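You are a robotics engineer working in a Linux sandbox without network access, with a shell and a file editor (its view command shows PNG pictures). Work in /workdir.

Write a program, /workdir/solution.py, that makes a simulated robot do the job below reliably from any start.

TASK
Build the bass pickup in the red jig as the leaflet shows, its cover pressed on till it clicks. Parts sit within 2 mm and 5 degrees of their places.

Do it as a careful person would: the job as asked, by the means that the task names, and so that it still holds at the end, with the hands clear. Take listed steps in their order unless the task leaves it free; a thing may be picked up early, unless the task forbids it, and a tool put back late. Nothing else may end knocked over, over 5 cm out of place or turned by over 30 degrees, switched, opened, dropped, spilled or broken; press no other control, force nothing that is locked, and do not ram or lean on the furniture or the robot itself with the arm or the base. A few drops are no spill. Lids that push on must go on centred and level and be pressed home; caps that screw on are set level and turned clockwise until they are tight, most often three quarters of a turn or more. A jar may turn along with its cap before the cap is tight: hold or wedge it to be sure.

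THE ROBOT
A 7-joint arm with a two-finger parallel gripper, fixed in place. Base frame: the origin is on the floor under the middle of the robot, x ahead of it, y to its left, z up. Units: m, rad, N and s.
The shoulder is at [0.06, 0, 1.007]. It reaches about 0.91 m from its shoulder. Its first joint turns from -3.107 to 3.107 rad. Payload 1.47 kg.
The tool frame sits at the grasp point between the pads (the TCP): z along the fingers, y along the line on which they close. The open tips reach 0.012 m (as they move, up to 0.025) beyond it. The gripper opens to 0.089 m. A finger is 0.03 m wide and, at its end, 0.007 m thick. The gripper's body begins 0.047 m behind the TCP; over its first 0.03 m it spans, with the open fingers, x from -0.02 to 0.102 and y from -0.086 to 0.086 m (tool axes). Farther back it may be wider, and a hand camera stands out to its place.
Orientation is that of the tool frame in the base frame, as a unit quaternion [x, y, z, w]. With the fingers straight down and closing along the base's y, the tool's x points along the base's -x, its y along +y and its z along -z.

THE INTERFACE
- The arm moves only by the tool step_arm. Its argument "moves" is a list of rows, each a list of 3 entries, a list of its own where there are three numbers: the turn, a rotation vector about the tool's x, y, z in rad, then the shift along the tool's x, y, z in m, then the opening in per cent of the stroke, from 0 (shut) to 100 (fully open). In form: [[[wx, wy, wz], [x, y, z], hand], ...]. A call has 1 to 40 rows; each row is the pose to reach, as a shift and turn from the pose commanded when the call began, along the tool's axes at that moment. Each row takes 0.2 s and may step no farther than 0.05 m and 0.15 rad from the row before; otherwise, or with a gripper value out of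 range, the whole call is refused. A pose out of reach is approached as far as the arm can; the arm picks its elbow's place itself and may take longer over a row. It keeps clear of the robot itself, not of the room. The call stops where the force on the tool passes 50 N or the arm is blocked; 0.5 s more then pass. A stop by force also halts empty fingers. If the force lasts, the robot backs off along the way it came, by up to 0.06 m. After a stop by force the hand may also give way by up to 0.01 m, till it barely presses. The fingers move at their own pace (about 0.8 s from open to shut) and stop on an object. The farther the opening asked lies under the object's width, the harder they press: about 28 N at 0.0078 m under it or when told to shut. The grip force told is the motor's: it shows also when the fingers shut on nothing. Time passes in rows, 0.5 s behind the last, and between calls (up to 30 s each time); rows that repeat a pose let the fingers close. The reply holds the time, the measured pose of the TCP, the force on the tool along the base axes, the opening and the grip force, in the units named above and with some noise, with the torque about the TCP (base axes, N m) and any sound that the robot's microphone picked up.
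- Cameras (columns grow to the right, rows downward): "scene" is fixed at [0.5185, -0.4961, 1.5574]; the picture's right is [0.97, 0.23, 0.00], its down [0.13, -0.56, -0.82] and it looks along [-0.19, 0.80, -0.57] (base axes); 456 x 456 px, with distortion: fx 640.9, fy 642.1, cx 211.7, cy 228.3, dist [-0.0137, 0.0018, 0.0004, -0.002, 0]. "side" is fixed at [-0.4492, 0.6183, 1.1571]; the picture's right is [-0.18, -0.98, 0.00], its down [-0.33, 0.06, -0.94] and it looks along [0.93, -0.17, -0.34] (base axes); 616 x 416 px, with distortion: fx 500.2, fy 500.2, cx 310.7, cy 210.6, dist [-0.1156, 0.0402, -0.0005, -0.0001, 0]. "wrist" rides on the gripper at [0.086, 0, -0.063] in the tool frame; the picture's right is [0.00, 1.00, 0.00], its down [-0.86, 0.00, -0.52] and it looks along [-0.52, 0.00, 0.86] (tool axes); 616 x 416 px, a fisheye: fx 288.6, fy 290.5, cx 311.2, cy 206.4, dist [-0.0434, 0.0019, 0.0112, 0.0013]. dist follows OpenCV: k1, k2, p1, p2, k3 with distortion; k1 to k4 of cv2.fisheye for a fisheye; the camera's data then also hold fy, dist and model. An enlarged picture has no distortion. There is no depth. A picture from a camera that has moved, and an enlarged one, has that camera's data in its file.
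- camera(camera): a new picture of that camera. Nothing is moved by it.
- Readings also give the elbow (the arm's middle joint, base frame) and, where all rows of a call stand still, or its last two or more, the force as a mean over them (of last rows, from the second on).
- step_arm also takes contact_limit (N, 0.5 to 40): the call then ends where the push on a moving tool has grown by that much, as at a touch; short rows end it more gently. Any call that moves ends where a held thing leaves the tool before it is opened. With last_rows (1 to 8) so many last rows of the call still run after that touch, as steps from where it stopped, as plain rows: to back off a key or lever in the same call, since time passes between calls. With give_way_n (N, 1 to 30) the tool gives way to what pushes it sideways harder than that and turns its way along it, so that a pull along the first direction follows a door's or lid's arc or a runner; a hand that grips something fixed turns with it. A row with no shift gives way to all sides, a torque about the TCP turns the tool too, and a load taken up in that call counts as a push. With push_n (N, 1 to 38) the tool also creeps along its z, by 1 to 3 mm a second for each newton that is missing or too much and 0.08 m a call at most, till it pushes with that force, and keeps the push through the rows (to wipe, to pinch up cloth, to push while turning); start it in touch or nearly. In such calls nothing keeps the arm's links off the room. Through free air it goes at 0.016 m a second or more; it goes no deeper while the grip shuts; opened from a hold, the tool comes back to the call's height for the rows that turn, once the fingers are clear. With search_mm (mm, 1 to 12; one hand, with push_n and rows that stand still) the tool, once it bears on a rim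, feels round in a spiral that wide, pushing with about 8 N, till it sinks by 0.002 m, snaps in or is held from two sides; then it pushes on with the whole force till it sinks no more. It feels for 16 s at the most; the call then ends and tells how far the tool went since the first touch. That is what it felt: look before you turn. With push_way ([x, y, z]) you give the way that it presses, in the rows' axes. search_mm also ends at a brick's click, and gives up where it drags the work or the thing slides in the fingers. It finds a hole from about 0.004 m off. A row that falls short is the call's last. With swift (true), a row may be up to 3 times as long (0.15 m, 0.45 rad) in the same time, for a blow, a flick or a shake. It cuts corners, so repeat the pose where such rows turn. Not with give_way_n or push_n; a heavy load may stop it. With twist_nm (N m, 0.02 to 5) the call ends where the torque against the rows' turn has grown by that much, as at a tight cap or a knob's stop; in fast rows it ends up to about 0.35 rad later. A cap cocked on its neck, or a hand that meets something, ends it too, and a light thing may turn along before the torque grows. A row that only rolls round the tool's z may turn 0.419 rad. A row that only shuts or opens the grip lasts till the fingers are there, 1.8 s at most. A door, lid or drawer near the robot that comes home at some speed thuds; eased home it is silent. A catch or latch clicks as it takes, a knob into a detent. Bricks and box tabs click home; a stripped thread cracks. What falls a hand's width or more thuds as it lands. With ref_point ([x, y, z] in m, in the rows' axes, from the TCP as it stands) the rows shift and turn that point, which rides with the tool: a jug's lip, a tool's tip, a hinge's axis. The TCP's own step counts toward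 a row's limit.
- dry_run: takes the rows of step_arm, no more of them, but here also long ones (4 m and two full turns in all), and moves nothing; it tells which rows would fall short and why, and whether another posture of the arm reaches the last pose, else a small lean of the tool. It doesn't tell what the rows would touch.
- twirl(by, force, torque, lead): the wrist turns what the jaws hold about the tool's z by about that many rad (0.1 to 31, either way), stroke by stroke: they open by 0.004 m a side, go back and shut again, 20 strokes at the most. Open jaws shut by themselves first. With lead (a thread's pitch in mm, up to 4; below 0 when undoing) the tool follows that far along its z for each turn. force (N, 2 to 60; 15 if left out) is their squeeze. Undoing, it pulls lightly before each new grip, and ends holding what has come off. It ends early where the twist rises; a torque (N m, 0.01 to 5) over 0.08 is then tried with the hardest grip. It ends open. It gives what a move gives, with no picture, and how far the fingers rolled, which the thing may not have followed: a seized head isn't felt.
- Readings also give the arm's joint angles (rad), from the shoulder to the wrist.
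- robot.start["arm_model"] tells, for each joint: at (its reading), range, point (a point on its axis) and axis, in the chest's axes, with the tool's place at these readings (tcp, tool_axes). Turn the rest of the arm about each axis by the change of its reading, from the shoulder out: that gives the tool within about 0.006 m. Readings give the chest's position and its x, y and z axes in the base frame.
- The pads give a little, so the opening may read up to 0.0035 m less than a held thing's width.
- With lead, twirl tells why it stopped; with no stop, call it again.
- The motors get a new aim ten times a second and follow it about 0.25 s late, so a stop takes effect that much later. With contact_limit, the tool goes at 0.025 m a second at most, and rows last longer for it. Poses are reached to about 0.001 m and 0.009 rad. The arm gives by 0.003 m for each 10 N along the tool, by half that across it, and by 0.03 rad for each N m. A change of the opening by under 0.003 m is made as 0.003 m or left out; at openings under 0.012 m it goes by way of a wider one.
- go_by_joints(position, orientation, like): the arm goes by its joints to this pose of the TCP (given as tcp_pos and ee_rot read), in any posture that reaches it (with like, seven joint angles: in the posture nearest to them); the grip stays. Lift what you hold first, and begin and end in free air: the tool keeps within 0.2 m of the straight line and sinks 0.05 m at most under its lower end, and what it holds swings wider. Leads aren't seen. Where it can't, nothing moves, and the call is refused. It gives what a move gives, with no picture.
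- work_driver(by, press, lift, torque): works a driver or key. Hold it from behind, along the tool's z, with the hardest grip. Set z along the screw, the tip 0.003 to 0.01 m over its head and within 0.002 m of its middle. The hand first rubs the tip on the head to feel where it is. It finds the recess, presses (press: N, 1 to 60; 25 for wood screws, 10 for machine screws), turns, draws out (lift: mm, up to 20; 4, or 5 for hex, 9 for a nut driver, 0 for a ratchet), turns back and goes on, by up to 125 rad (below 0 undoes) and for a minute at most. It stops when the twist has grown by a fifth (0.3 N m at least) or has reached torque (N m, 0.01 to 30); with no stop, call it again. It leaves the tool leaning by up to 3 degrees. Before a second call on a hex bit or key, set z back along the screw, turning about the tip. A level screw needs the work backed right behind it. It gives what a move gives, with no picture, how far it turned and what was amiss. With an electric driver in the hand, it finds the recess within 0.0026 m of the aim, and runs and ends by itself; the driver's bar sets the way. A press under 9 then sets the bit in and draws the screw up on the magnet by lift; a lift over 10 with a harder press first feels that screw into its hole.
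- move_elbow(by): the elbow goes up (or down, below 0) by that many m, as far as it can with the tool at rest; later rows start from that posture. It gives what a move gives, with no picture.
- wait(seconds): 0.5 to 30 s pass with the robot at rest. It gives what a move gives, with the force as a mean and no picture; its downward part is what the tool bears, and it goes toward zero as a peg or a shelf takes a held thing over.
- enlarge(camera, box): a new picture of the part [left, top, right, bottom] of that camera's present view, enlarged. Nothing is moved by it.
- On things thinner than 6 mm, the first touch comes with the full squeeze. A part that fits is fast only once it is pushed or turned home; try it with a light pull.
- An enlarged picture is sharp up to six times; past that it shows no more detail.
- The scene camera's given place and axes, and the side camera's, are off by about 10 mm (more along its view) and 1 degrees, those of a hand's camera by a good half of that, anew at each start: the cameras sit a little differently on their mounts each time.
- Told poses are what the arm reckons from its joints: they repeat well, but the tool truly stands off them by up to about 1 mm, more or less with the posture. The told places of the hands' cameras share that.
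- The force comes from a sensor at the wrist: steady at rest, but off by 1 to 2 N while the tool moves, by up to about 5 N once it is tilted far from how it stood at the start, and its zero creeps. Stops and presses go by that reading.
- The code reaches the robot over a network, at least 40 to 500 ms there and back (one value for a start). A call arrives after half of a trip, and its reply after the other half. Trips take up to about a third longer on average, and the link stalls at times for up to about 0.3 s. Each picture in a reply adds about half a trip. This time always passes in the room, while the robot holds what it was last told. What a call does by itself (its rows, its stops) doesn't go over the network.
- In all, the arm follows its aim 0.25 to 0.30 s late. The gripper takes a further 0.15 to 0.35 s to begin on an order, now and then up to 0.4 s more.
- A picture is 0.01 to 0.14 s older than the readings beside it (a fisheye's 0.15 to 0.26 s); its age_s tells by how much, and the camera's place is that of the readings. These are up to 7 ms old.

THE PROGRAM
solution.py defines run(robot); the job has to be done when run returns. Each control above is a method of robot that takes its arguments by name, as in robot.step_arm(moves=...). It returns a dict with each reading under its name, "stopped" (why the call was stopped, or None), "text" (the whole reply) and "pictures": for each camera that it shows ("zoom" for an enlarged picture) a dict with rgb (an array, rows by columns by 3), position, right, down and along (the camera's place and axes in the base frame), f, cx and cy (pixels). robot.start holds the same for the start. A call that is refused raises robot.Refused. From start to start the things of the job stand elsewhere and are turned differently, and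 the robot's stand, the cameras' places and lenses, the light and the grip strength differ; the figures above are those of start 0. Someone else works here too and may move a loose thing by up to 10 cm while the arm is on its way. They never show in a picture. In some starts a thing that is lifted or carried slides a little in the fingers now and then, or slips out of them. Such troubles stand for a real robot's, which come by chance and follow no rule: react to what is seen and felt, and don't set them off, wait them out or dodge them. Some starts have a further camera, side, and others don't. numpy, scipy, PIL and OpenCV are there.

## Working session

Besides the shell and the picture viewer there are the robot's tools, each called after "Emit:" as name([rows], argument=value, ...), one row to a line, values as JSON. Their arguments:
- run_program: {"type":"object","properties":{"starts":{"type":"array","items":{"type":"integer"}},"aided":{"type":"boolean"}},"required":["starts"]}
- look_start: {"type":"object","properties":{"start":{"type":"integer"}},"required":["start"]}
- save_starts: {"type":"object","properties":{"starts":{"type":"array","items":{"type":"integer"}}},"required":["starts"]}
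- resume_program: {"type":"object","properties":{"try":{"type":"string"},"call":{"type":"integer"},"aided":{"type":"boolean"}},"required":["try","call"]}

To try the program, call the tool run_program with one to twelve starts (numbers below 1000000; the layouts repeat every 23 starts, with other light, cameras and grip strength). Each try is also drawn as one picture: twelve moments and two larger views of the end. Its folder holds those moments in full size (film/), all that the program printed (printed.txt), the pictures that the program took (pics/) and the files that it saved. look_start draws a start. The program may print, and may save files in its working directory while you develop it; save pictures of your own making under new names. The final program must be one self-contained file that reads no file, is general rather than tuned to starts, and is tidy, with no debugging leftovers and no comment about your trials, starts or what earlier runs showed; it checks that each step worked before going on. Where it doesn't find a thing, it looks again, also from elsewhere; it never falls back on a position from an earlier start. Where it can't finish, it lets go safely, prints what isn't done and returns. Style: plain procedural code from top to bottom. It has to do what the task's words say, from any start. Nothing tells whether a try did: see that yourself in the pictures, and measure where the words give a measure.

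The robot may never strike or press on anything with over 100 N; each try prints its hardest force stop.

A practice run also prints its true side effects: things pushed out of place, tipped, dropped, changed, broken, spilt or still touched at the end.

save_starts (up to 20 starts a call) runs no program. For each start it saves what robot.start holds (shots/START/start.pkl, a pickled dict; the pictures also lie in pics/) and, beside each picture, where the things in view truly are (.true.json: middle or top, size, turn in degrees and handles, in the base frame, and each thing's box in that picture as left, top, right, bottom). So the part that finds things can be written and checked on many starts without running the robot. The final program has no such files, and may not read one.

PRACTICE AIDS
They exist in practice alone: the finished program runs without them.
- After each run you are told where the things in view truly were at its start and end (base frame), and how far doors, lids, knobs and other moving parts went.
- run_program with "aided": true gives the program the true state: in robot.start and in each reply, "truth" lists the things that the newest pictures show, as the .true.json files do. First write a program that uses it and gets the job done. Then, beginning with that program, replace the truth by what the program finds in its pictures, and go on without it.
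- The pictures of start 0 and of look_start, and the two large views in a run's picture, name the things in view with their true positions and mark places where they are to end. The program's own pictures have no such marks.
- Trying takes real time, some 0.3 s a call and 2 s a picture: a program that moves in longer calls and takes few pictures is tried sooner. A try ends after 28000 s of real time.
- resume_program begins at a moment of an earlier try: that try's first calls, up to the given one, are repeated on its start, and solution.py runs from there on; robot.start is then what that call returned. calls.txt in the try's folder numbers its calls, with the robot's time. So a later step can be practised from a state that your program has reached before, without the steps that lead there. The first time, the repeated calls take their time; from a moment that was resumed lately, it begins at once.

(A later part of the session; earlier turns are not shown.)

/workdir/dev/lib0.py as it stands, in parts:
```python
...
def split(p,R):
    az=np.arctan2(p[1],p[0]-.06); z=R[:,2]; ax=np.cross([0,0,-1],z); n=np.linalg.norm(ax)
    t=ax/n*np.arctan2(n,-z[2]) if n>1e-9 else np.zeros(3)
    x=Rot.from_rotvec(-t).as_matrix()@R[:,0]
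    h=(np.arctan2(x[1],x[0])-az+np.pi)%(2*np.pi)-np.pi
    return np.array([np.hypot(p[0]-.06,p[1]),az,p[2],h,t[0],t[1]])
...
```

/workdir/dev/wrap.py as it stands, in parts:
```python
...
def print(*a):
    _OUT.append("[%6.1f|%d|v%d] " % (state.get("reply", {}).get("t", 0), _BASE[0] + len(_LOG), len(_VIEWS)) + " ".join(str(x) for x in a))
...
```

Emit:
run_program(starts=[208,209,210,211,212,213,214,215,216,217,218])

```text
start 208: the program ran to its end; ended at 588 s after 262 calls; force stops 0; side effects: none; picture: runs/035_start208/film.png
truly, at the start (base frame, m): brass baseplate middle [0.122, 0.614, 0.763], turned 103.0 degrees; bar magnet middle [0.185, 0.694, 0.758], turned -45.0 degrees; wooden spacer middle [0.091, 0.724, 0.743], turned -136.0 degrees; wound coil middle [0.517, 0.376, 0.752], turned 126.0 degrees; wooden spacer middle [0.207, 0.716, 0.758], turned -45.0 degrees; wound coil middle [0.525, 0.454, 0.754], turned 139.0 degrees; steel pole piece middle [0.404, 0.5, 0.759], turned 44.0 degrees; steel pole piece middle [0.438, 0.475, 0.759], turned -98.0 degrees; steel pole piece middle [0.499, 0.309, 0.751], turned 174.0 degrees; steel pole piece middle [0.486, 0.337, 0.751], turned 86.0 degrees; steel pole piece middle [0.424, 0.584, 0.759], turned -22.0 degrees; steel pole piece middle [0.308, 0.433, 0.759], turned 89.0 degrees; steel pole piece middle [0.47, 0.448, 0.759], turned -103.0 degrees; steel pole piece middle [0.333, 0.273, 0.751], turned -159.0 degrees; white pickup cover middle [0.242, 0.751, 0.759], turned -45.0 degrees; red pickup jig middle [0.308, 0.562, 0.755], turned -45.0 degrees
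truly, at the end (base frame, m): brass baseplate middle [0.308, 0.564, 0.768], turned 135.0 degrees; bar magnet middle [0.308, 0.564, 0.765], turned -45.0 degrees; wooden spacer middle [0.294, 0.55, 0.765], turned -45.0 degrees; wound coil middle [0.3, 0.556, 0.775], turned 135.0 degrees; wooden spacer middle [0.322, 0.578, 0.765], turned -45.0 degrees; wound coil middle [0.316, 0.572, 0.775], turned 135.0 degrees; steel pole piece middle [0.323, 0.565, 0.773], turned 19.0 degrees; steel pole piece middle [0.31, 0.579, 0.773], turned -113.0 degrees; steel pole piece middle [0.28, 0.576, 0.773], turned -179.0 degrees; steel pole piece middle [0.293, 0.562, 0.773], turned 63.0 degrees; steel pole piece middle [0.306, 0.549, 0.773], turned -67.0 degrees; steel pole piece middle [0.336, 0.552, 0.773], turned 60.0 degrees; steel pole piece middle [0.32, 0.536, 0.773], turned -131.0 degrees; steel pole piece middle [0.296, 0.592, 0.773], turned -180.0 degrees; white pickup cover middle [0.308, 0.564, 0.773], turned -45.0 degrees; red pickup jig middle [0.308, 0.563, 0.755], turned -45.0 degrees
The pickup is built and its cover is pressed home.

start 209: the program ran to its end; ended at 657 s after 297 calls; force stops 0; side effects: none; picture: runs/035_start209/film.png
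truly, at the start (base frame, m): brass baseplate middle [0.396, 0.532, 0.756], turned -5.0 degrees; bar magnet middle [0.522, 0.46, 0.758], turned -90.0 degrees; wooden spacer middle [0.491, 0.46, 0.758], turned -90.0 degrees; wound coil middle [0.572, 0.079, 0.754], turned 10.0 degrees; wooden spacer middle [0.429, 0.442, 0.758], turned 70.0 degrees; wound coil middle [0.535, -0.023, 0.746], turned -44.0 degrees; steel pole piece middle [0.493, 0.138, 0.759], turned 156.0 degrees; steel pole piece middle [0.587, 0.184, 0.759], turned -13.0 degrees; steel pole piece middle [0.632, 0.005, 0.751], turned -159.0 degrees; steel pole piece middle [0.369, 0.026, 0.751], turned -81.0 degrees; steel pole piece middle [0.644, 0.233, 0.745], turned -90.0 degrees; steel pole piece middle [0.588, 0.126, 0.759], turned 38.0 degrees; steel pole piece middle [0.345, 0.084, 0.751], turned -70.0 degrees; steel pole piece middle [0.311, -0.009, 0.751], turned 42.0 degrees; white pickup cover middle [0.602, 0.46, 0.759], turned -90.0 degrees; red pickup jig middle [0.515, 0.28, 0.755], turned -90.0 degrees
truly, at the end (base frame, m): brass baseplate middle [0.516, 0.281, 0.768], turned -90.0 degrees; bar magnet middle [0.516, 0.281, 0.765], turned -90.0 degrees; wooden spacer middle [0.536, 0.281, 0.765], turned -90.0 degrees; wound coil middle [0.504, 0.281, 0.775], turned 90.0 degrees; wooden spacer middle [0.496, 0.281, 0.765], turned 90.0 degrees; wound coil middle [0.528, 0.281, 0.775], turned -90.0 degrees; steel pole piece middle [0.504, 0.31, 0.773], turned 105.0 degrees; steel pole piece middle [0.527, 0.272, 0.773], turned -48.0 degrees; steel pole piece middle [0.504, 0.291, 0.773], turned -156.0 degrees; steel pole piece middle [0.527, 0.31, 0.773], turned -103.0 degrees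; steel pole piece middle [0.504, 0.253, 0.773], turned -98.0 degrees; steel pole piece middle [0.527, 0.253, 0.773], turned 15.0 degrees; steel pole piece middle [0.527, 0.291, 0.773], turned -105.0 degrees; steel pole piece middle [0.504, 0.272, 0.773], turned 22.0 degrees; white pickup cover middle [0.516, 0.281, 0.773], turned -90.0 degrees; red pickup jig middle [0.515, 0.281, 0.755], turned -90.0 degrees
The pickup is built and its cover is pressed home.

start 210: the program ran to its end; ended at 658 s after 329 calls; force stops 0; side effects: none; picture: runs/035_start210/film.png
truly, at the start (base frame, m): brass baseplate middle [0.435, 0.41, 0.763], turned -90.0 degrees; bar magnet middle [0.513, 0.483, 0.751], turned 16.0 degrees; wooden spacer middle [0.491, 0.41, 0.758], turned -90.0 degrees; wound coil middle [0.535, 0.03, 0.754], turned -115.0 degrees; wooden spacer middle [0.612, 0.282, 0.751], turned 114.0 degrees; wound coil middle [0.356, -0.063, 0.746], turned -10.0 degrees; steel pole piece middle [0.622, 0.169, 0.759], turned -153.0 degrees; steel pole piece middle [0.463, 0.108, 0.759], turned 75.0 degrees; steel pole piece middle [0.549, -0.089, 0.751], turned 177.0 degrees; steel pole piece middle [0.618, -0.005, 0.759], turned 42.0 degrees; steel pole piece middle [0.42, 0.152, 0.759], turned -159.0 degrees; steel pole piece middle [0.557, 0.118, 0.759], turned -70.0 degrees; steel pole piece middle [0.43, -0.065, 0.751], turned -155.0 degrees; steel pole piece middle [0.316, 0.028, 0.751], turned -176.0 degrees; white pickup cover middle [0.602, 0.41, 0.759], turned -90.0 degrees; red pickup jig middle [0.515, 0.23, 0.755], turned -90.0 degrees
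truly, at the end (base frame, m): brass baseplate middle [0.517, 0.231, 0.768], turned -90.0 degrees; bar magnet middle [0.517, 0.231, 0.765], turned -90.0 degrees; wooden spacer middle [0.536, 0.231, 0.765], turned -90.0 degrees; wound coil middle [0.505, 0.231, 0.775], turned -90.0 degrees; wooden spacer middle [0.497, 0.231, 0.765], turned -90.0 degrees; wound coil middle [0.528, 0.231, 0.775], turned 90.0 degrees; steel pole piece middle [0.528, 0.202, 0.773], turned 171.0 degrees; steel pole piece middle [0.505, 0.202, 0.773], turned 45.0 degrees; steel pole piece middle [0.505, 0.241, 0.773], turned 163.0 degrees; steel pole piece middle [0.528, 0.24, 0.773], turned 22.0 degrees; steel pole piece middle [0.528, 0.259, 0.773], turned 169.0 degrees; steel pole piece middle [0.505, 0.26, 0.773], turned -107.0 degrees; steel pole piece middle [0.505, 0.222, 0.773], turned -159.0 degrees; steel pole piece middle [0.528, 0.221, 0.773], turned 164.0 degrees; white pickup cover middle [0.517, 0.231, 0.773], turned -90.0 degrees; red pickup jig middle [0.516, 0.231, 0.755], turned -90.0 degrees
Looking again, as the spacer is not in the fingers.
The pickup is built and its cover is pressed home.

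start 211: the program ran to its end; ended at 768 s after 377 calls; force stops 0; side effects: none; picture: runs/035_start211/film.png
truly, at the start (base frame, m): brass baseplate middle [0.124, 0.633, 0.763], turned -45.0 degrees; bar magnet middle [0.185, 0.694, 0.758], turned -45.0 degrees; wooden spacer middle [0.039, 0.667, 0.743], turned 65.0 degrees; wound coil middle [0.355, 0.259, 0.746], turned -22.0 degrees; wooden spacer middle [0.413, 0.598, 0.751], turned 139.0 degrees; wound coil middle [0.561, 0.468, 0.754], turned -40.0 degrees; steel pole piece middle [0.274, 0.411, 0.745], turned -44.0 degrees; steel pole piece middle [0.394, 0.443, 0.759], turned -157.0 degrees; steel pole piece middle [0.455, 0.276, 0.751], turned 29.0 degrees; steel pole piece middle [0.54, 0.392, 0.751], turned -4.0 degrees; steel pole piece middle [0.419, 0.498, 0.759], turned 173.0 degrees; steel pole piece middle [0.442, 0.456, 0.759], turned -103.0 degrees; steel pole piece middle [0.557, 0.363, 0.751], turned -119.0 degrees; steel pole piece middle [0.531, 0.3, 0.751], turned 105.0 degrees; white pickup cover middle [0.242, 0.751, 0.759], turned -45.0 degrees; red pickup jig middle [0.308, 0.562, 0.755], turned -45.0 degrees
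truly, at the end (base frame, m): brass baseplate middle [0.308, 0.563, 0.768], turned -45.0 degrees; bar magnet middle [0.308, 0.564, 0.765], turned -45.0 degrees; wooden spacer middle [0.322, 0.577, 0.765], turned 135.0 degrees; wound coil middle [0.316, 0.572, 0.775], turned -45.0 degrees; wooden spacer middle [0.294, 0.55, 0.765], turned -44.0 degrees; wound coil middle [0.3, 0.555, 0.775], turned -45.0 degrees; steel pole piece middle [0.32, 0.535, 0.773], turned -94.0 degrees; steel pole piece middle [0.309, 0.578, 0.773], turned -178.0 degrees; steel pole piece middle [0.293, 0.562, 0.773], turned 14.0 degrees; steel pole piece middle [0.323, 0.565, 0.773], turned -35.0 degrees; steel pole piece middle [0.336, 0.551, 0.773], turned 151.0 degrees; steel pole piece middle [0.306, 0.549, 0.773], turned -128.0 degrees; steel pole piece middle [0.279, 0.575, 0.773], turned -131.0 degrees; steel pole piece middle [0.296, 0.592, 0.773], turned 90.0 degrees; white pickup cover middle [0.308, 0.563, 0.773], turned -45.0 degrees; red pickup jig middle [0.308, 0.563, 0.755], turned -45.0 degrees
Looking again, as the spacer is not in the fingers.
Looking again, as the spacer is no longer where it was seen.
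The pickup is built and its cover is pressed home.

start 212: the program ran to its end; ended at 493 s after 251 calls; force stops 0; side effects: none; picture: runs/035_start212/film.png
truly, at the start (base frame, m): brass baseplate middle [0.08, 0.562, 0.763], turned -85.0 degrees; bar magnet middle [0.15, 0.659, 0.758], turned -45.0 degrees; wooden spacer middle [0.128, 0.637, 0.758], turned -45.0 degrees; wound coil middle [0.307, 0.218, 0.746], turned -43.0 degrees; wooden spacer middle [0.33, 0.613, 0.751], turned 165.0 degrees; wound coil middle [0.453, 0.46, 0.754], turned -45.0 degrees; steel pole piece middle [0.261, 0.383, 0.759], turned -156.0 degrees; steel pole piece middle [0.286, 0.421, 0.759], turned -155.0 degrees; steel pole piece middle [0.501, 0.472, 0.751], turned 31.0 degrees; steel pole piece middle [0.42, 0.371, 0.759], turned -131.0 degrees; steel pole piece middle [0.467, 0.507, 0.751], turned -119.0 degrees; steel pole piece middle [0.402, 0.505, 0.759], turned 58.0 degrees; steel pole piece middle [0.335, 0.261, 0.751], turned 24.0 degrees; steel pole piece middle [0.45, 0.267, 0.751], turned -2.0 degrees; white pickup cover middle [0.206, 0.716, 0.759], turned -45.0 degrees; short valve middle [0.725, 0.218, 0.786], turned -45.0 degrees
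truly, at the end (base frame, m): brass baseplate middle [0.273, 0.528, 0.768], turned -45.0 degrees; bar magnet middle [0.273, 0.528, 0.765], turned -45.0 degrees; wooden spacer middle [0.259, 0.514, 0.765], turned -45.0 degrees; wound coil middle [0.281, 0.536, 0.775], turned -45.0 degrees; wooden spacer middle [0.286, 0.542, 0.765], turned 135.0 degrees; wound coil middle [0.265, 0.52, 0.775], turned -45.0 degrees; steel pole piece middle [0.301, 0.516, 0.773], turned 147.0 degrees; steel pole piece middle [0.244, 0.54, 0.773], turned 152.0 degrees; steel pole piece middle [0.274, 0.542, 0.773], turned 30.0 degrees; steel pole piece middle [0.287, 0.529, 0.773], turned -151.0 degrees; steel pole piece middle [0.261, 0.556, 0.773], turned -122.0 degrees; steel pole piece middle [0.284, 0.5, 0.773], turned 31.0 degrees; steel pole piece middle [0.258, 0.526, 0.773], turned 1.0 degrees; steel pole piece middle [0.271, 0.513, 0.773], turned -20.0 degrees; white pickup cover middle [0.273, 0.528, 0.773], turned -45.0 degrees; red pickup jig middle [0.273, 0.528, 0.755], turned -45.0 degrees
The pickup is built and its cover is pressed home.

start 213: the program ran to its end; ended at 731 s after 352 calls; force stops 0; side effects: none; picture: runs/035_start213/film.png
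truly, at the start (base frame, m): brass baseplate middle [0.385, 0.378, 0.757], turned 90.0 degrees; bar magnet middle [0.621, 0.246, 0.751], turned -57.0 degrees; wooden spacer middle [0.491, 0.36, 0.758], turned -90.0 degrees; wound coil middle [0.489, -0.182, 0.746], turned 117.0 degrees; wooden spacer middle [0.553, 0.384, 0.758], turned 97.0 degrees; wound coil middle [0.587, -0.098, 0.751], turned -39.0 degrees; steel pole piece middle [0.645, 0.033, 0.745], turned 90.0 degrees; steel pole piece middle [0.606, 0.035, 0.759], turned -165.0 degrees; steel pole piece middle [0.539, -0.086, 0.745], turned -176.0 degrees; steel pole piece middle [0.341, -0.022, 0.751], turned -41.0 degrees; steel pole piece middle [0.642, 0.134, 0.745], turned 86.0 degrees; steel pole piece middle [0.608, 0.084, 0.759], turned 164.0 degrees; steel pole piece middle [0.37, -0.057, 0.751], turned 21.0 degrees; steel pole piece middle [0.62, -0.006, 0.759], turned 27.0 degrees; white pickup cover middle [0.602, 0.36, 0.759], turned -90.0 degrees; red pickup jig middle [0.515, 0.18, 0.755], turned -90.0 degrees
truly, at the end (base frame, m): brass baseplate middle [0.516, 0.181, 0.768], turned 90.0 degrees; bar magnet middle [0.516, 0.182, 0.765], turned -90.0 degrees; wooden spacer middle [0.497, 0.182, 0.765], turned -90.0 degrees; wound coil middle [0.528, 0.181, 0.775], turned 90.0 degrees; wooden spacer middle [0.536, 0.181, 0.765], turned 90.0 degrees; wound coil middle [0.504, 0.181, 0.775], turned -90.0 degrees; steel pole piece middle [0.504, 0.172, 0.773], turned 166.0 degrees; steel pole piece middle [0.528, 0.152, 0.773], turned 165.0 degrees; steel pole piece middle [0.504, 0.191, 0.773], turned 102.0 degrees; steel pole piece middle [0.527, 0.191, 0.773], turned -50.0 degrees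; steel pole piece middle [0.504, 0.153, 0.773], turned -162.0 degrees; steel pole piece middle [0.504, 0.21, 0.773], turned 136.0 degrees; steel pole piece middle [0.528, 0.21, 0.773], turned 16.0 degrees; steel pole piece middle [0.528, 0.172, 0.773], turned 20.0 degrees; white pickup cover middle [0.516, 0.181, 0.773], turned -90.0 degrees; red pickup jig middle [0.515, 0.181, 0.755], turned -90.0 degrees
The pickup is built and its cover is pressed home.

start 214: the program ran to its end; ended at 666 s after 318 calls; force stops 0; side effects: none; picture: runs/035_start214/film.png
truly, at the start (base frame, m): brass baseplate middle [0.389, 0.349, 0.759], turned -174.0 degrees; bar magnet middle [0.639, 0.222, 0.743], turned 90.0 degrees; wooden spacer middle [0.491, 0.31, 0.758], turned -90.0 degrees; wound coil middle [0.537, -0.045, 0.754], turned -90.0 degrees; wooden spacer middle [0.604, 0.34, 0.751], turned 178.0 degrees; wound coil middle [0.595, -0.045, 0.754], turned -90.0 degrees; steel pole piece middle [0.606, 0.063, 0.759], turned -149.0 degrees; steel pole piece middle [0.387, 0.05, 0.745], turned -91.0 degrees; steel pole piece middle [0.473, -0.194, 0.751], turned -2.0 degrees; steel pole piece middle [0.492, -0.106, 0.759], turned 74.0 degrees; steel pole piece middle [0.463, 0.008, 0.759], turned -90.0 degrees; steel pole piece middle [0.401, 0.018, 0.759], turned 44.0 degrees; steel pole piece middle [0.571, -0.154, 0.751], turned 91.0 degrees; steel pole piece middle [0.564, -0.183, 0.751], turned -35.0 degrees; white pickup cover middle [0.566, 0.393, 0.757], turned 175.0 degrees; red pickup jig middle [0.515, 0.13, 0.755], turned -90.0 degrees
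truly, at the end (base frame, m): brass baseplate middle [0.516, 0.13, 0.768], turned 90.0 degrees; bar magnet middle [0.516, 0.131, 0.765], turned 90.0 degrees; wooden spacer middle [0.536, 0.131, 0.765], turned -90.0 degrees; wound coil middle [0.528, 0.13, 0.775], turned -90.0 degrees; wooden spacer middle [0.496, 0.131, 0.765], turned 90.0 degrees; wound coil middle [0.504, 0.13, 0.775], turned -90.0 degrees; steel pole piece middle [0.528, 0.14, 0.773], turned -176.0 degrees; steel pole piece middle [0.504, 0.102, 0.773], turned -61.0 degrees; steel pole piece middle [0.504, 0.159, 0.773], turned -5.0 degrees; steel pole piece middle [0.528, 0.159, 0.773], turned 75.0 degrees; steel pole piece middle [0.505, 0.14, 0.773], turned -105.0 degrees; steel pole piece middle [0.504, 0.121, 0.773], turned 15.0 degrees; steel pole piece middle [0.528, 0.102, 0.773], turned 99.0 degrees; steel pole piece middle [0.528, 0.121, 0.773], turned -38.0 degrees; white pickup cover middle [0.516, 0.13, 0.773], turned 90.0 degrees; red pickup jig middle [0.516, 0.13, 0.755], turned -90.0 degrees
The pickup is built and its cover is pressed home.

start 215: the program ran to its end; ended at 715 s after 321 calls; force stops 0; side effects: none; picture: runs/035_start215/film.png
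truly, at the start (base frame, m): brass baseplate middle [0.097, 0.705, 0.756], turned -123.0 degrees; bar magnet middle [0.221, 0.73, 0.758], turned -45.0 degrees; wooden spacer middle [0.199, 0.708, 0.758], turned -45.0 degrees; wound coil middle [0.482, 0.489, 0.754], turned -45.0 degrees; wooden spacer middle [0.243, 0.752, 0.758], turned -45.0 degrees; wound coil middle [0.421, 0.279, 0.746], turned -125.0 degrees; steel pole piece middle [0.433, 0.491, 0.759], turned 92.0 degrees; steel pole piece middle [0.339, 0.491, 0.759], turned -46.0 degrees; steel pole piece middle [0.501, 0.407, 0.759], turned -179.0 degrees; steel pole piece middle [0.544, 0.325, 0.751], turned -83.0 degrees; steel pole piece middle [0.449, 0.562, 0.759], turned -137.0 degrees; steel pole piece middle [0.492, 0.591, 0.759], turned 46.0 degrees; steel pole piece middle [0.481, 0.273, 0.751], turned -59.0 degrees; steel pole piece middle [0.472, 0.352, 0.751], turned 177.0 degrees; white pickup cover middle [0.277, 0.786, 0.759], turned -45.0 degrees; red pickup jig middle [0.343, 0.598, 0.755], turned -45.0 degrees
truly, at the end (base frame, m): brass baseplate middle [0.343, 0.598, 0.768], turned 135.0 degrees; bar magnet middle [0.343, 0.598, 0.765], turned -45.0 degrees; wooden spacer middle [0.357, 0.612, 0.765], turned -45.0 degrees; wound coil middle [0.336, 0.59, 0.775], turned -45.0 degrees; wooden spacer middle [0.33, 0.584, 0.765], turned -45.0 degrees; wound coil middle [0.352, 0.607, 0.775], turned -45.0 degrees; steel pole piece middle [0.372, 0.587, 0.773], turned 60.0 degrees; steel pole piece middle [0.342, 0.583, 0.773], turned -83.0 degrees; steel pole piece middle [0.345, 0.613, 0.773], turned 172.0 degrees; steel pole piece middle [0.315, 0.61, 0.773], turned -90.0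 degrees; steel pole piece middle [0.358, 0.6, 0.773], turned -171.0 degrees; steel pole piece middle [0.329, 0.597, 0.773], turned 88.0 degrees; steel pole piece middle [0.356, 0.569, 0.773], turned -117.0 degrees; steel pole piece middle [0.331, 0.626, 0.773], turned -180.0 degrees; white pickup cover middle [0.343, 0.598, 0.773], turned -45.0 degrees; red pickup jig middle [0.343, 0.598, 0.755], turned -45.0 degrees
Looking again, as the pole is not in the fingers.
The pickup is built and its cover is pressed home.

start 216: the program ran to its end; ended at 507 s after 263 calls; force stops 0; side effects: none; picture: runs/035_start216/film.png
truly, at the start (base frame, m): brass baseplate middle [0.032, 0.603, 0.76], turned -113.0 degrees; bar magnet middle [0.094, 0.668, 0.755], turned -35.0 degrees; wooden spacer middle [0.304, 0.645, 0.751], turned 99.0 degrees; wound coil middle [0.412, 0.419, 0.754], turned -45.0 degrees; wooden spacer middle [0.391, 0.547, 0.751], turned -27.0 degrees; wound coil middle [0.453, 0.46, 0.754], turned -45.0 degrees; steel pole piece middle [0.341, 0.451, 0.759], turned -38.0 degrees; steel pole piece middle [0.263, 0.395, 0.759], turned 18.0 degrees; steel pole piece middle [0.42, 0.262, 0.751], turned -140.0 degrees; steel pole piece middle [0.423, 0.328, 0.759], turned -111.0 degrees; steel pole piece middle [0.287, 0.413, 0.759], turned -87.0 degrees; steel pole piece middle [0.347, 0.411, 0.759], turned -179.0 degrees; steel pole piece middle [0.519, 0.427, 0.759], turned 70.0 degrees; steel pole piece middle [0.546, 0.341, 0.751], turned 48.0 degrees; white pickup cover middle [0.144, 0.747, 0.759], turned 18.0 degrees; red pickup jig middle [0.272, 0.527, 0.755], turned -45.0 degrees
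truly, at the end (base frame, m): brass baseplate middle [0.273, 0.528, 0.768], turned 135.0 degrees; bar magnet middle [0.273, 0.528, 0.765], turned -45.0 degrees; wooden spacer middle [0.287, 0.542, 0.765], turned 135.0 degrees; wound coil middle [0.281, 0.536, 0.775], turned -45.0 degrees; wooden spacer middle [0.259, 0.514, 0.765], turned -45.0 degrees; wound coil middle [0.264, 0.52, 0.775], turned -45.0 degrees; steel pole piece middle [0.244, 0.54, 0.773], turned -57.0 degrees; steel pole piece middle [0.257, 0.527, 0.773], turned -32.0 degrees; steel pole piece middle [0.271, 0.513, 0.773], turned -147.0 degrees; steel pole piece middle [0.261, 0.556, 0.773], turned -117.0 degrees; steel pole piece middle [0.288, 0.529, 0.773], turned -93.0 degrees; steel pole piece middle [0.301, 0.516, 0.773], turned 149.0 degrees; steel pole piece middle [0.274, 0.543, 0.773], turned 60.0 degrees; steel pole piece middle [0.285, 0.5, 0.773], turned 27.0 degrees; white pickup cover middle [0.273, 0.528, 0.773], turned -45.0 degrees; red pickup jig middle [0.272, 0.528, 0.755], turned -45.0 degrees
The pickup is built and its cover is pressed home.

start 217: the program ran to its end; ended at 673 s after 313 calls; force stops 0; side effects: none; picture: runs/035_start217/film.png
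truly, at the start (base frame, m): brass baseplate middle [0.017, 0.608, 0.76], turned -150.0 degrees; bar magnet middle [0.115, 0.694, 0.758], turned -45.0 degrees; wooden spacer middle [0.208, 0.447, 0.751], turned 154.0 degrees; wound coil middle [0.376, 0.454, 0.754], turned -45.0 degrees; wooden spacer middle [0.066, 0.748, 0.751], turned -155.0 degrees; wound coil middle [0.417, 0.495, 0.754], turned -45.0 degrees; steel pole piece middle [0.314, 0.665, 0.748], turned -121.0 degrees; steel pole piece middle [0.408, 0.545, 0.759], turned 58.0 degrees; steel pole piece middle [0.397, 0.328, 0.751], turned 147.0 degrees; steel pole piece middle [0.493, 0.355, 0.751], turned 138.0 degrees; steel pole piece middle [0.272, 0.458, 0.759], turned 64.0 degrees; steel pole piece middle [0.385, 0.573, 0.759], turned 163.0 degrees; steel pole piece middle [0.443, 0.412, 0.759], turned 163.0 degrees; steel pole piece middle [0.311, 0.269, 0.751], turned -33.0 degrees; white pickup cover middle [0.171, 0.751, 0.759], turned -45.0 degrees; red pickup jig middle [0.237, 0.562, 0.755], turned -45.0 degrees
truly, at the end (base frame, m): brass baseplate middle [0.237, 0.564, 0.768], turned 135.0 degrees; bar magnet middle [0.237, 0.564, 0.765], turned -45.0 degrees; wooden spacer middle [0.251, 0.578, 0.765], turned 135.0 degrees; wound coil middle [0.245, 0.572, 0.775], turned -45.0 degrees; wooden spacer middle [0.223, 0.551, 0.765], turned 135.0 degrees; wound coil middle [0.229, 0.556, 0.775], turned -45.0 degrees; steel pole piece middle [0.249, 0.536, 0.773], turned -16.0 degrees; steel pole piece middle [0.238, 0.579, 0.773], turned 37.0 degrees; steel pole piece middle [0.209, 0.576, 0.773], turned 127.0 degrees; steel pole piece middle [0.222, 0.563, 0.773], turned 120.0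 degrees; steel pole piece middle [0.235, 0.549, 0.773], turned 29.0 degrees; steel pole piece middle [0.252, 0.566, 0.773], turned 153.0 degrees; steel pole piece middle [0.225, 0.593, 0.773], turned 131.0 degrees; steel pole piece middle [0.265, 0.552, 0.773], turned -55.0 degrees; white pickup cover middle [0.237, 0.564, 0.773], turned -45.0 degrees; red pickup jig middle [0.237, 0.563, 0.755], turned -45.0 degrees
Looking again, as the baseplate is not in the fingers.
The pickup is built and its cover is pressed home.

start 218: the program ran to its end; ended at 1070 s after 542 calls; force stops 0; side effects: none; picture: runs/035_start218/film.png
truly, at the start (base frame, m): brass baseplate middle [0.088, 0.681, 0.759], turned 137.0 degrees; bar magnet middle [0.185, 0.694, 0.758], turned -45.0 degrees; wooden spacer middle [0.126, 0.773, 0.743], turned -158.0 degrees; wound coil middle [0.443, 0.254, 0.746], turned 71.0 degrees; wooden spacer middle [0.207, 0.716, 0.758], turned -45.0 degrees; wound coil middle [0.519, 0.393, 0.753], turned -67.0 degrees; steel pole piece middle [0.443, 0.556, 0.759], turned -135.0 degrees; steel pole piece middle [0.272, 0.424, 0.751], turned -60.0 degrees; steel pole piece middle [0.292, 0.297, 0.751], turned 62.0 degrees; steel pole piece middle [0.447, 0.345, 0.759], turned 87.0 degrees; steel pole piece middle [0.425, 0.627, 0.745], turned -45.0 degrees; steel pole piece middle [0.424, 0.585, 0.759], turned -2.0 degrees; steel pole piece middle [0.585, 0.442, 0.751], turned -21.0 degrees; steel pole piece middle [0.523, 0.528, 0.745], turned -46.0 degrees; white pickup cover middle [0.242, 0.751, 0.759], turned -45.0 degrees
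truly, at the end (base frame, m): brass baseplate middle [0.308, 0.564, 0.768], turned 135.0 degrees; bar magnet middle [0.308, 0.565, 0.765], turned -45.0 degrees; wooden spacer middle [0.294, 0.551, 0.765], turned 135.0 degrees; wound coil middle [0.316, 0.573, 0.775], turned 135.0 degrees; wooden spacer middle [0.322, 0.578, 0.765], turned -45.0 degrees; wound coil middle [0.3, 0.556, 0.775], turned -45.0 degrees; steel pole piece middle [0.322, 0.566, 0.773], turned -167.0 degrees; steel pole piece middle [0.336, 0.553, 0.773], turned -107.0 degrees; steel pole piece middle [0.296, 0.593, 0.773], turned 30.0 degrees; steel pole piece middle [0.309, 0.579, 0.773], turned 68.0 degrees; steel pole piece middle [0.306, 0.55, 0.773], turned -61.0 degrees; steel pole piece middle [0.28, 0.577, 0.773], turned -30.0 degrees; steel pole piece middle [0.293, 0.563, 0.773], turned -60.0 degrees; steel pole piece middle [0.32, 0.536, 0.773], turned -156.0 degrees; white pickup cover middle [0.308, 0.564, 0.773], turned -45.0 degrees; red pickup jig middle [0.308, 0.564, 0.755], turned -45.0 degrees
Looking again, as the pole is not in the fingers.
The pickup is built and its cover is pressed home.
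```

```bash
cd /workdir && cmp solution.py dev/final_034.py && echo same && wc -l solution.py && ls && cat dev/measure034.py && ls -d */ && ls tries 2>/dev/null | tail -30
```

```text
same
1718 solution.py
__pycache__
dev
pics
runs
shots
solution.py
src
start0
tools_a.py
import numpy as np
# start: jig x y yaw | plate, magnet, cover | spacers | coils | poles  (true x y in mm as reported by run_program)
D={196:"566 281 -90|566 280 566 280 566 280|586 280 546 280|555 280 577 280|555 308 555 251 577 252 554 289 577 309 554 270 577 271 577 290",
197:"307 491 -45|308 492 308 492 308 492|294 478 321 506|316 500 299 484|319 464 336 480 279 504 306 477 322 493 309 507 292 491 295 520",
198:"565 280 -90|566 281 566 281 566 281|585 281 546 281|577 281 554 281|577 310 554 252 554 309 554 290 554 272 577 272 577 253 577 291",
199:"272 527 -45|273 528 273 528 273 528|259 514 286 542|264 520 281 536|271 513 260 556 274 543 258 526 244 540 301 516 284 499 287 529",
200:"202 598 -45|202 599 202 598 202 599|215 613 188 585|209 607 193 591|173 610 214 570 203 613 187 597 230 587 200 584 216 600 189 627",
201:"566 281 -90|566 281 566 282 566 281|586 281 546 282|578 282 555 281|555 272 555 291 578 272 578 310 555 310 578 253 578 291 554 253",
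202:"237 563 -45|237 563 238 563 237 563|251 577 223 549|245 572 229 555|252 565 236 549 225 592 265 551 209 575 239 578 222 562 249 535",
203:"516 181 -90|516 181 516 181 516 181|536 181 497 181|528 181 505 181|505 190 505 152 528 171 528 210 505 171 528 191 505 209 528 152",
204:"272 528 -45|273 528 273 529 273 528|287 542 259 514|264 520 281 537|285 500 261 557 271 513 288 530 274 543 301 517 244 540 258 527",
205:"343 527 -45|344 528 344 528 344 528|330 514 358 542|352 536 335 520|328 527 342 513 315 540 332 556 345 543 372 515 355 500 358 529",
206:"485 315 -45|486 315 486 315 486 315|472 301 500 329|494 323 477 307|484 301 487 330 474 343 457 327 471 314 514 303 497 287 501 316",
207:"343 598 -45|343 599 343 599 343 599|329 585 357 613|352 607 335 591|328 597 355 570 358 600 342 584 371 587 345 614 315 611 332 627"}
SE=[[(0,0)],[(0,19.5),(0,-19.5)],[(0,11.5),(0,-11.5)],[(x,y) for x in(-28.5,-9.5,9.5,28.5) for y in(11.5,-11.5)]]
A=[]
for k,s in D.items():
    g=[np.array(p.split(),float) for p in s.split('|')]; a=np.radians(g[0][2]); R=np.array([[np.cos(a),-np.sin(a)],[np.sin(a),np.cos(a)]]); w=[]
    for P,S in zip(g[1:],SE):
        L=(P.reshape(-1,2)-g[0][:2])@R; d=np.linalg.norm(L[:,None]-np.array(S)[None],axis=2)
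        assert len(set(d.argmin(1)))==len(S); w.append(d.min(1).max()); A+=list(L-np.array(S)[d.argmin(1)])
    print(k,np.round(w,1))
A=np.array(A); print('mean offset along/across',A.mean(0).round(2),'sd',A.std(0).round(2),'max',np.linalg.norm(A,axis=1).max().round(2))
__pycache__/
dev/
pics/
runs/
shots/
src/
start0/
```

```bash
cd /workdir && ls runs | tail -30 && d=$(ls -d runs/035* | head -1) && ls -R $d | head -60
```

```text
032_start191
032_start192
032_start193
032_start194
032_start195
033_start0
033_start13
034_start196
034_start197
034_start198
034_start199
034_start200
034_start201
034_start202
034_start203
034_start204
034_start205
034_start206
034_start207
035_start208
035_start209
035_start210
035_start211
035_start212
035_start213
035_start214
035_start215
035_start216
035_start217
035_start218
runs/035_start208:
calls.txt
film
film.png
pics
printed.txt
solution.py

runs/035_start208/film:
00_0s.png
01_29s.png
02_48s.png
03_87s.png
04_117s.png
05_159s.png
06_189s.png
07_237s.png
08_305s.png
09_399s.png
10_481s.png
11_588s.png

runs/035_start208/pics:
000_scene.json
000_scene.png
000_side.json
000_side.png
000_wrist.json
000_wrist.png
003_wrist.json
003_wrist.png
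006_zoom.json
006_zoom.png
008_zoom.json
008_zoom.png
011_zoom.json
011_zoom.png
013_zoom.json
013_zoom.png
016_zoom.json
016_zoom.png
018_zoom.json
018_zoom.png
029_zoom.json
029_zoom.png
031_zoom.json
031_zoom.png
034_zoom.json
034_zoom.png
036_zoom.json
036_zoom.png
039_zoom.json
039_zoom.png
041_zoom.json
041_zoom.png
046_zoom.json
046_zoom.png
048_zoom.json
048_zoom.png
051_zoom.json
```

```bash
cd /workdir && for d in runs/034_* runs/035_*; do cmp -s $d/solution.py solution.py && s=same || s=DIFF; echo "== $d $s"; cat $d/printed.txt; done; python3 -c "
from PIL import Image
im=Image.open('runs/035_start208/film.png'); print(im.size)"
```

```text
== runs/034_start196 same
The pickup is built and its cover is pressed home.
== runs/034_start197 same
Looking again, as the baseplate is not in the fingers.
The pickup is built and its cover is pressed home.
== runs/034_start198 same
The pickup is built and its cover is pressed home.
== runs/034_start199 same
The pickup is built and its cover is pressed home.
== runs/034_start200 same
The pickup is built and its cover is pressed home.
== runs/034_start201 same
Looking again, as the spacer is not in the fingers.
The pickup is built and its cover is pressed home.
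== runs/034_start202 same
The pickup is built and its cover is pressed home.
== runs/034_start203 same
Looking again, as the coil is no longer where it was seen.
The pickup is built and its cover is pressed home.
== runs/034_start204 same
Looking again, as the spacer is no longer where it was seen.
The pickup is built and its cover is pressed home.
== runs/034_start205 same
The pickup is built and its cover is pressed home.
== runs/034_start206 same
Looking again, as the coil is no longer where it was seen.
The pickup is built and its cover is pressed home.
== runs/034_start207 same
The pickup is built and its cover is pressed home.
== runs/035_start208 same
The pickup is built and its cover is pressed home.
== runs/035_start209 same
The pickup is built and its cover is pressed home.
== runs/035_start210 same
Looking again, as the spacer is not in the fingers.
The pickup is built and its cover is pressed home.
== runs/035_start211 same
Looking again, as the spacer is not in the fingers.
Looking again, as the spacer is no longer where it was seen.
The pickup is built and its cover is pressed home.
== runs/035_start212 same
The pickup is built and its cover is pressed home.
== runs/035_start213 same
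The pickup is built and its cover is pressed home.
== runs/035_start214 same
The pickup is built and its cover is pressed home.
== runs/035_start215 same
Looking again, as the pole is not in the fingers.
The pickup is built and its cover is pressed home.
== runs/035_start216 same
The pickup is built and its cover is pressed home.
== runs/035_start217 same
Looking again, as the baseplate is not in the fingers.
The pickup is built and its cover is pressed home.
== runs/035_start218 same
Looking again, as the pole is not in the fingers.
The pickup is built and its cover is pressed home.
(1280, 1000)
```

View /workdir/runs/035_start208/film.png

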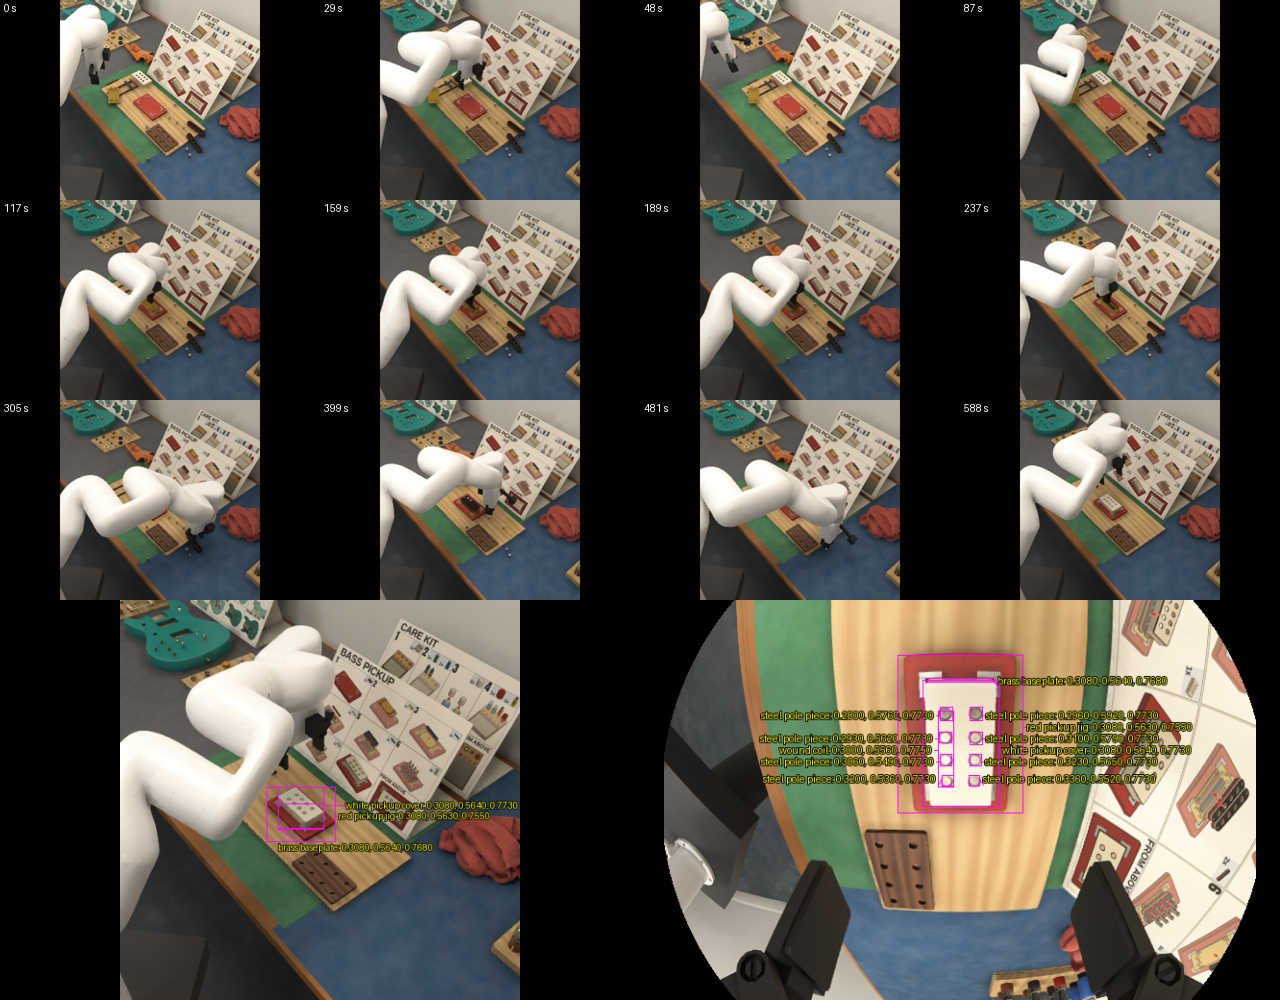

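```bash
cd /workdir && python3 -c "
from PIL import Image, ImageDraw
S=list(range(209,219))
W=Image.new('RGB',(1600,1500))
for i,s in enumerate(S):
    im=Image.open(f'runs/035_start{s}/film.png').crop((740,620,1240,860)).resize((800,384)).crop((0,20,800,320))
    ImageDraw.Draw(im).text((4,4),str(s),fill=(255,255,255))
    W.paste(im,((i%2)*800,(i//2)*300))
W.save('dev/ends_035.png')
"
```

```text
(no output)
```

View /workdir/dev/ends_035.png

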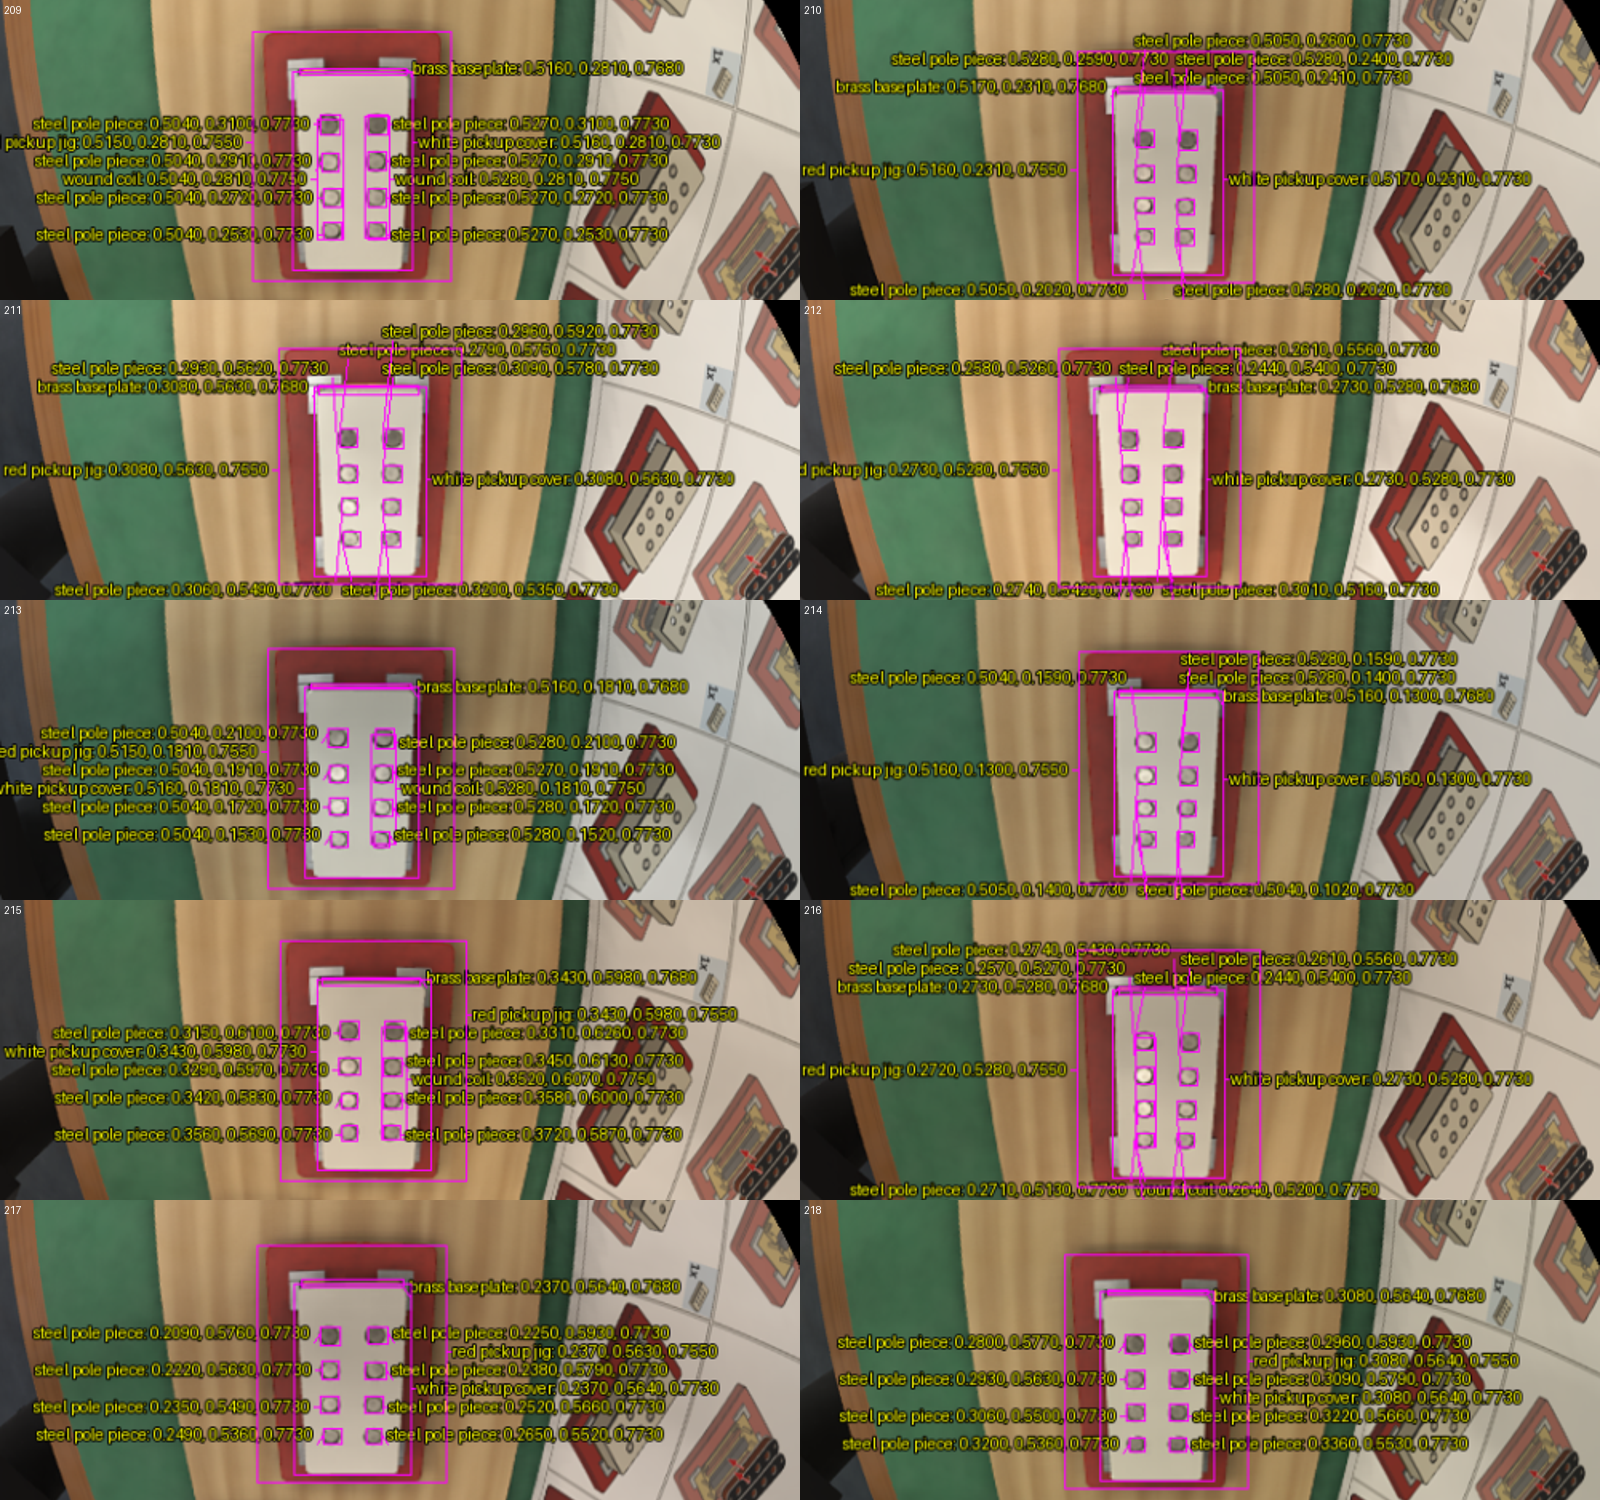

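```bash
cd /workdir && cat > dev/measure035.py <<'E'
import numpy as np
# jig x y yaw | plate, cover | poles whose labels are legible in the end views (mm)
D={208:"308 563 -45|308 564 308 564|280 576 296 592 293 562 310 579 306 549 323 565 320 536 336 552",
209:"515 281 -90|516 281 516 281|504 310 504 291 504 272 504 253 527 310 527 291 527 272 527 253",
210:"516 231 -90|517 231 517 231|505 260 528 259 528 240 505 241 505 202 528 202",
211:"308 563 -45|308 563 308 563|296 592 279 575 293 562 309 578 306 549 320 535",
212:"273 528 -45|273 528 273 528|261 556 258 526 244 540 274 542 301 516",
213:"515 181 -90|516 181 516 181|504 210 504 191 504 172 504 153 528 210 527 191 528 172 528 152",
214:"516 130 -90|516 130 516 130|528 159 504 159 528 140 505 140 504 102",
215:"343 598 -45|343 598 343 598|315 610 329 597 342 583 356 569 331 626 345 613 358 600 372 587",
216:"272 528 -45|273 528 273 528|274 543 257 527 261 556 244 540 271 513",
217:"237 563 -45|237 564 237 564|209 576 222 563 235 549 249 536 225 593 238 579 252 566 265 552",
218:"308 564 -45|308 564 308 564|280 577 293 563 306 550 320 536 296 593 309 579 322 566 336 553"}
SE=[[(0,0)],[(x,y) for x in(-28.5,-9.5,9.5,28.5) for y in(11.5,-11.5)]]
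for k,s in D.items():
    g=[np.array(p.split(),float) for p in s.split('|')]; a=np.radians(g[0][2]); R=np.array([[np.cos(a),-np.sin(a)],[np.sin(a),np.cos(a)]])
    print(k,[round(float(np.linalg.norm(((P.reshape(-1,2)-g[0][:2])@R)[:,None]-np.array(S)[None],axis=2).min(1).max()),1) for P,S in zip(g[1:],SE)])
E
python3 dev/measure035.py; python3 dev/measure034.py | tail -1; python3 -m py_compile solution.py && echo compiles
```

```text
208 [1.0, 1.3]
209 [1.0, 0.7]
210 [1.0, 0.7]
211 [0.0, 1.0]
212 [0.0, 0.9]
213 [1.0, 1.6]
214 [0.0, 0.7]
215 [0.0, 1.2]
216 [1.0, 1.1]
217 [1.0, 1.7]
218 [0.0, 1.1]
mean offset along/across [-0.15  0.57] sd [0.65 0.49] max 1.71
compiles
```

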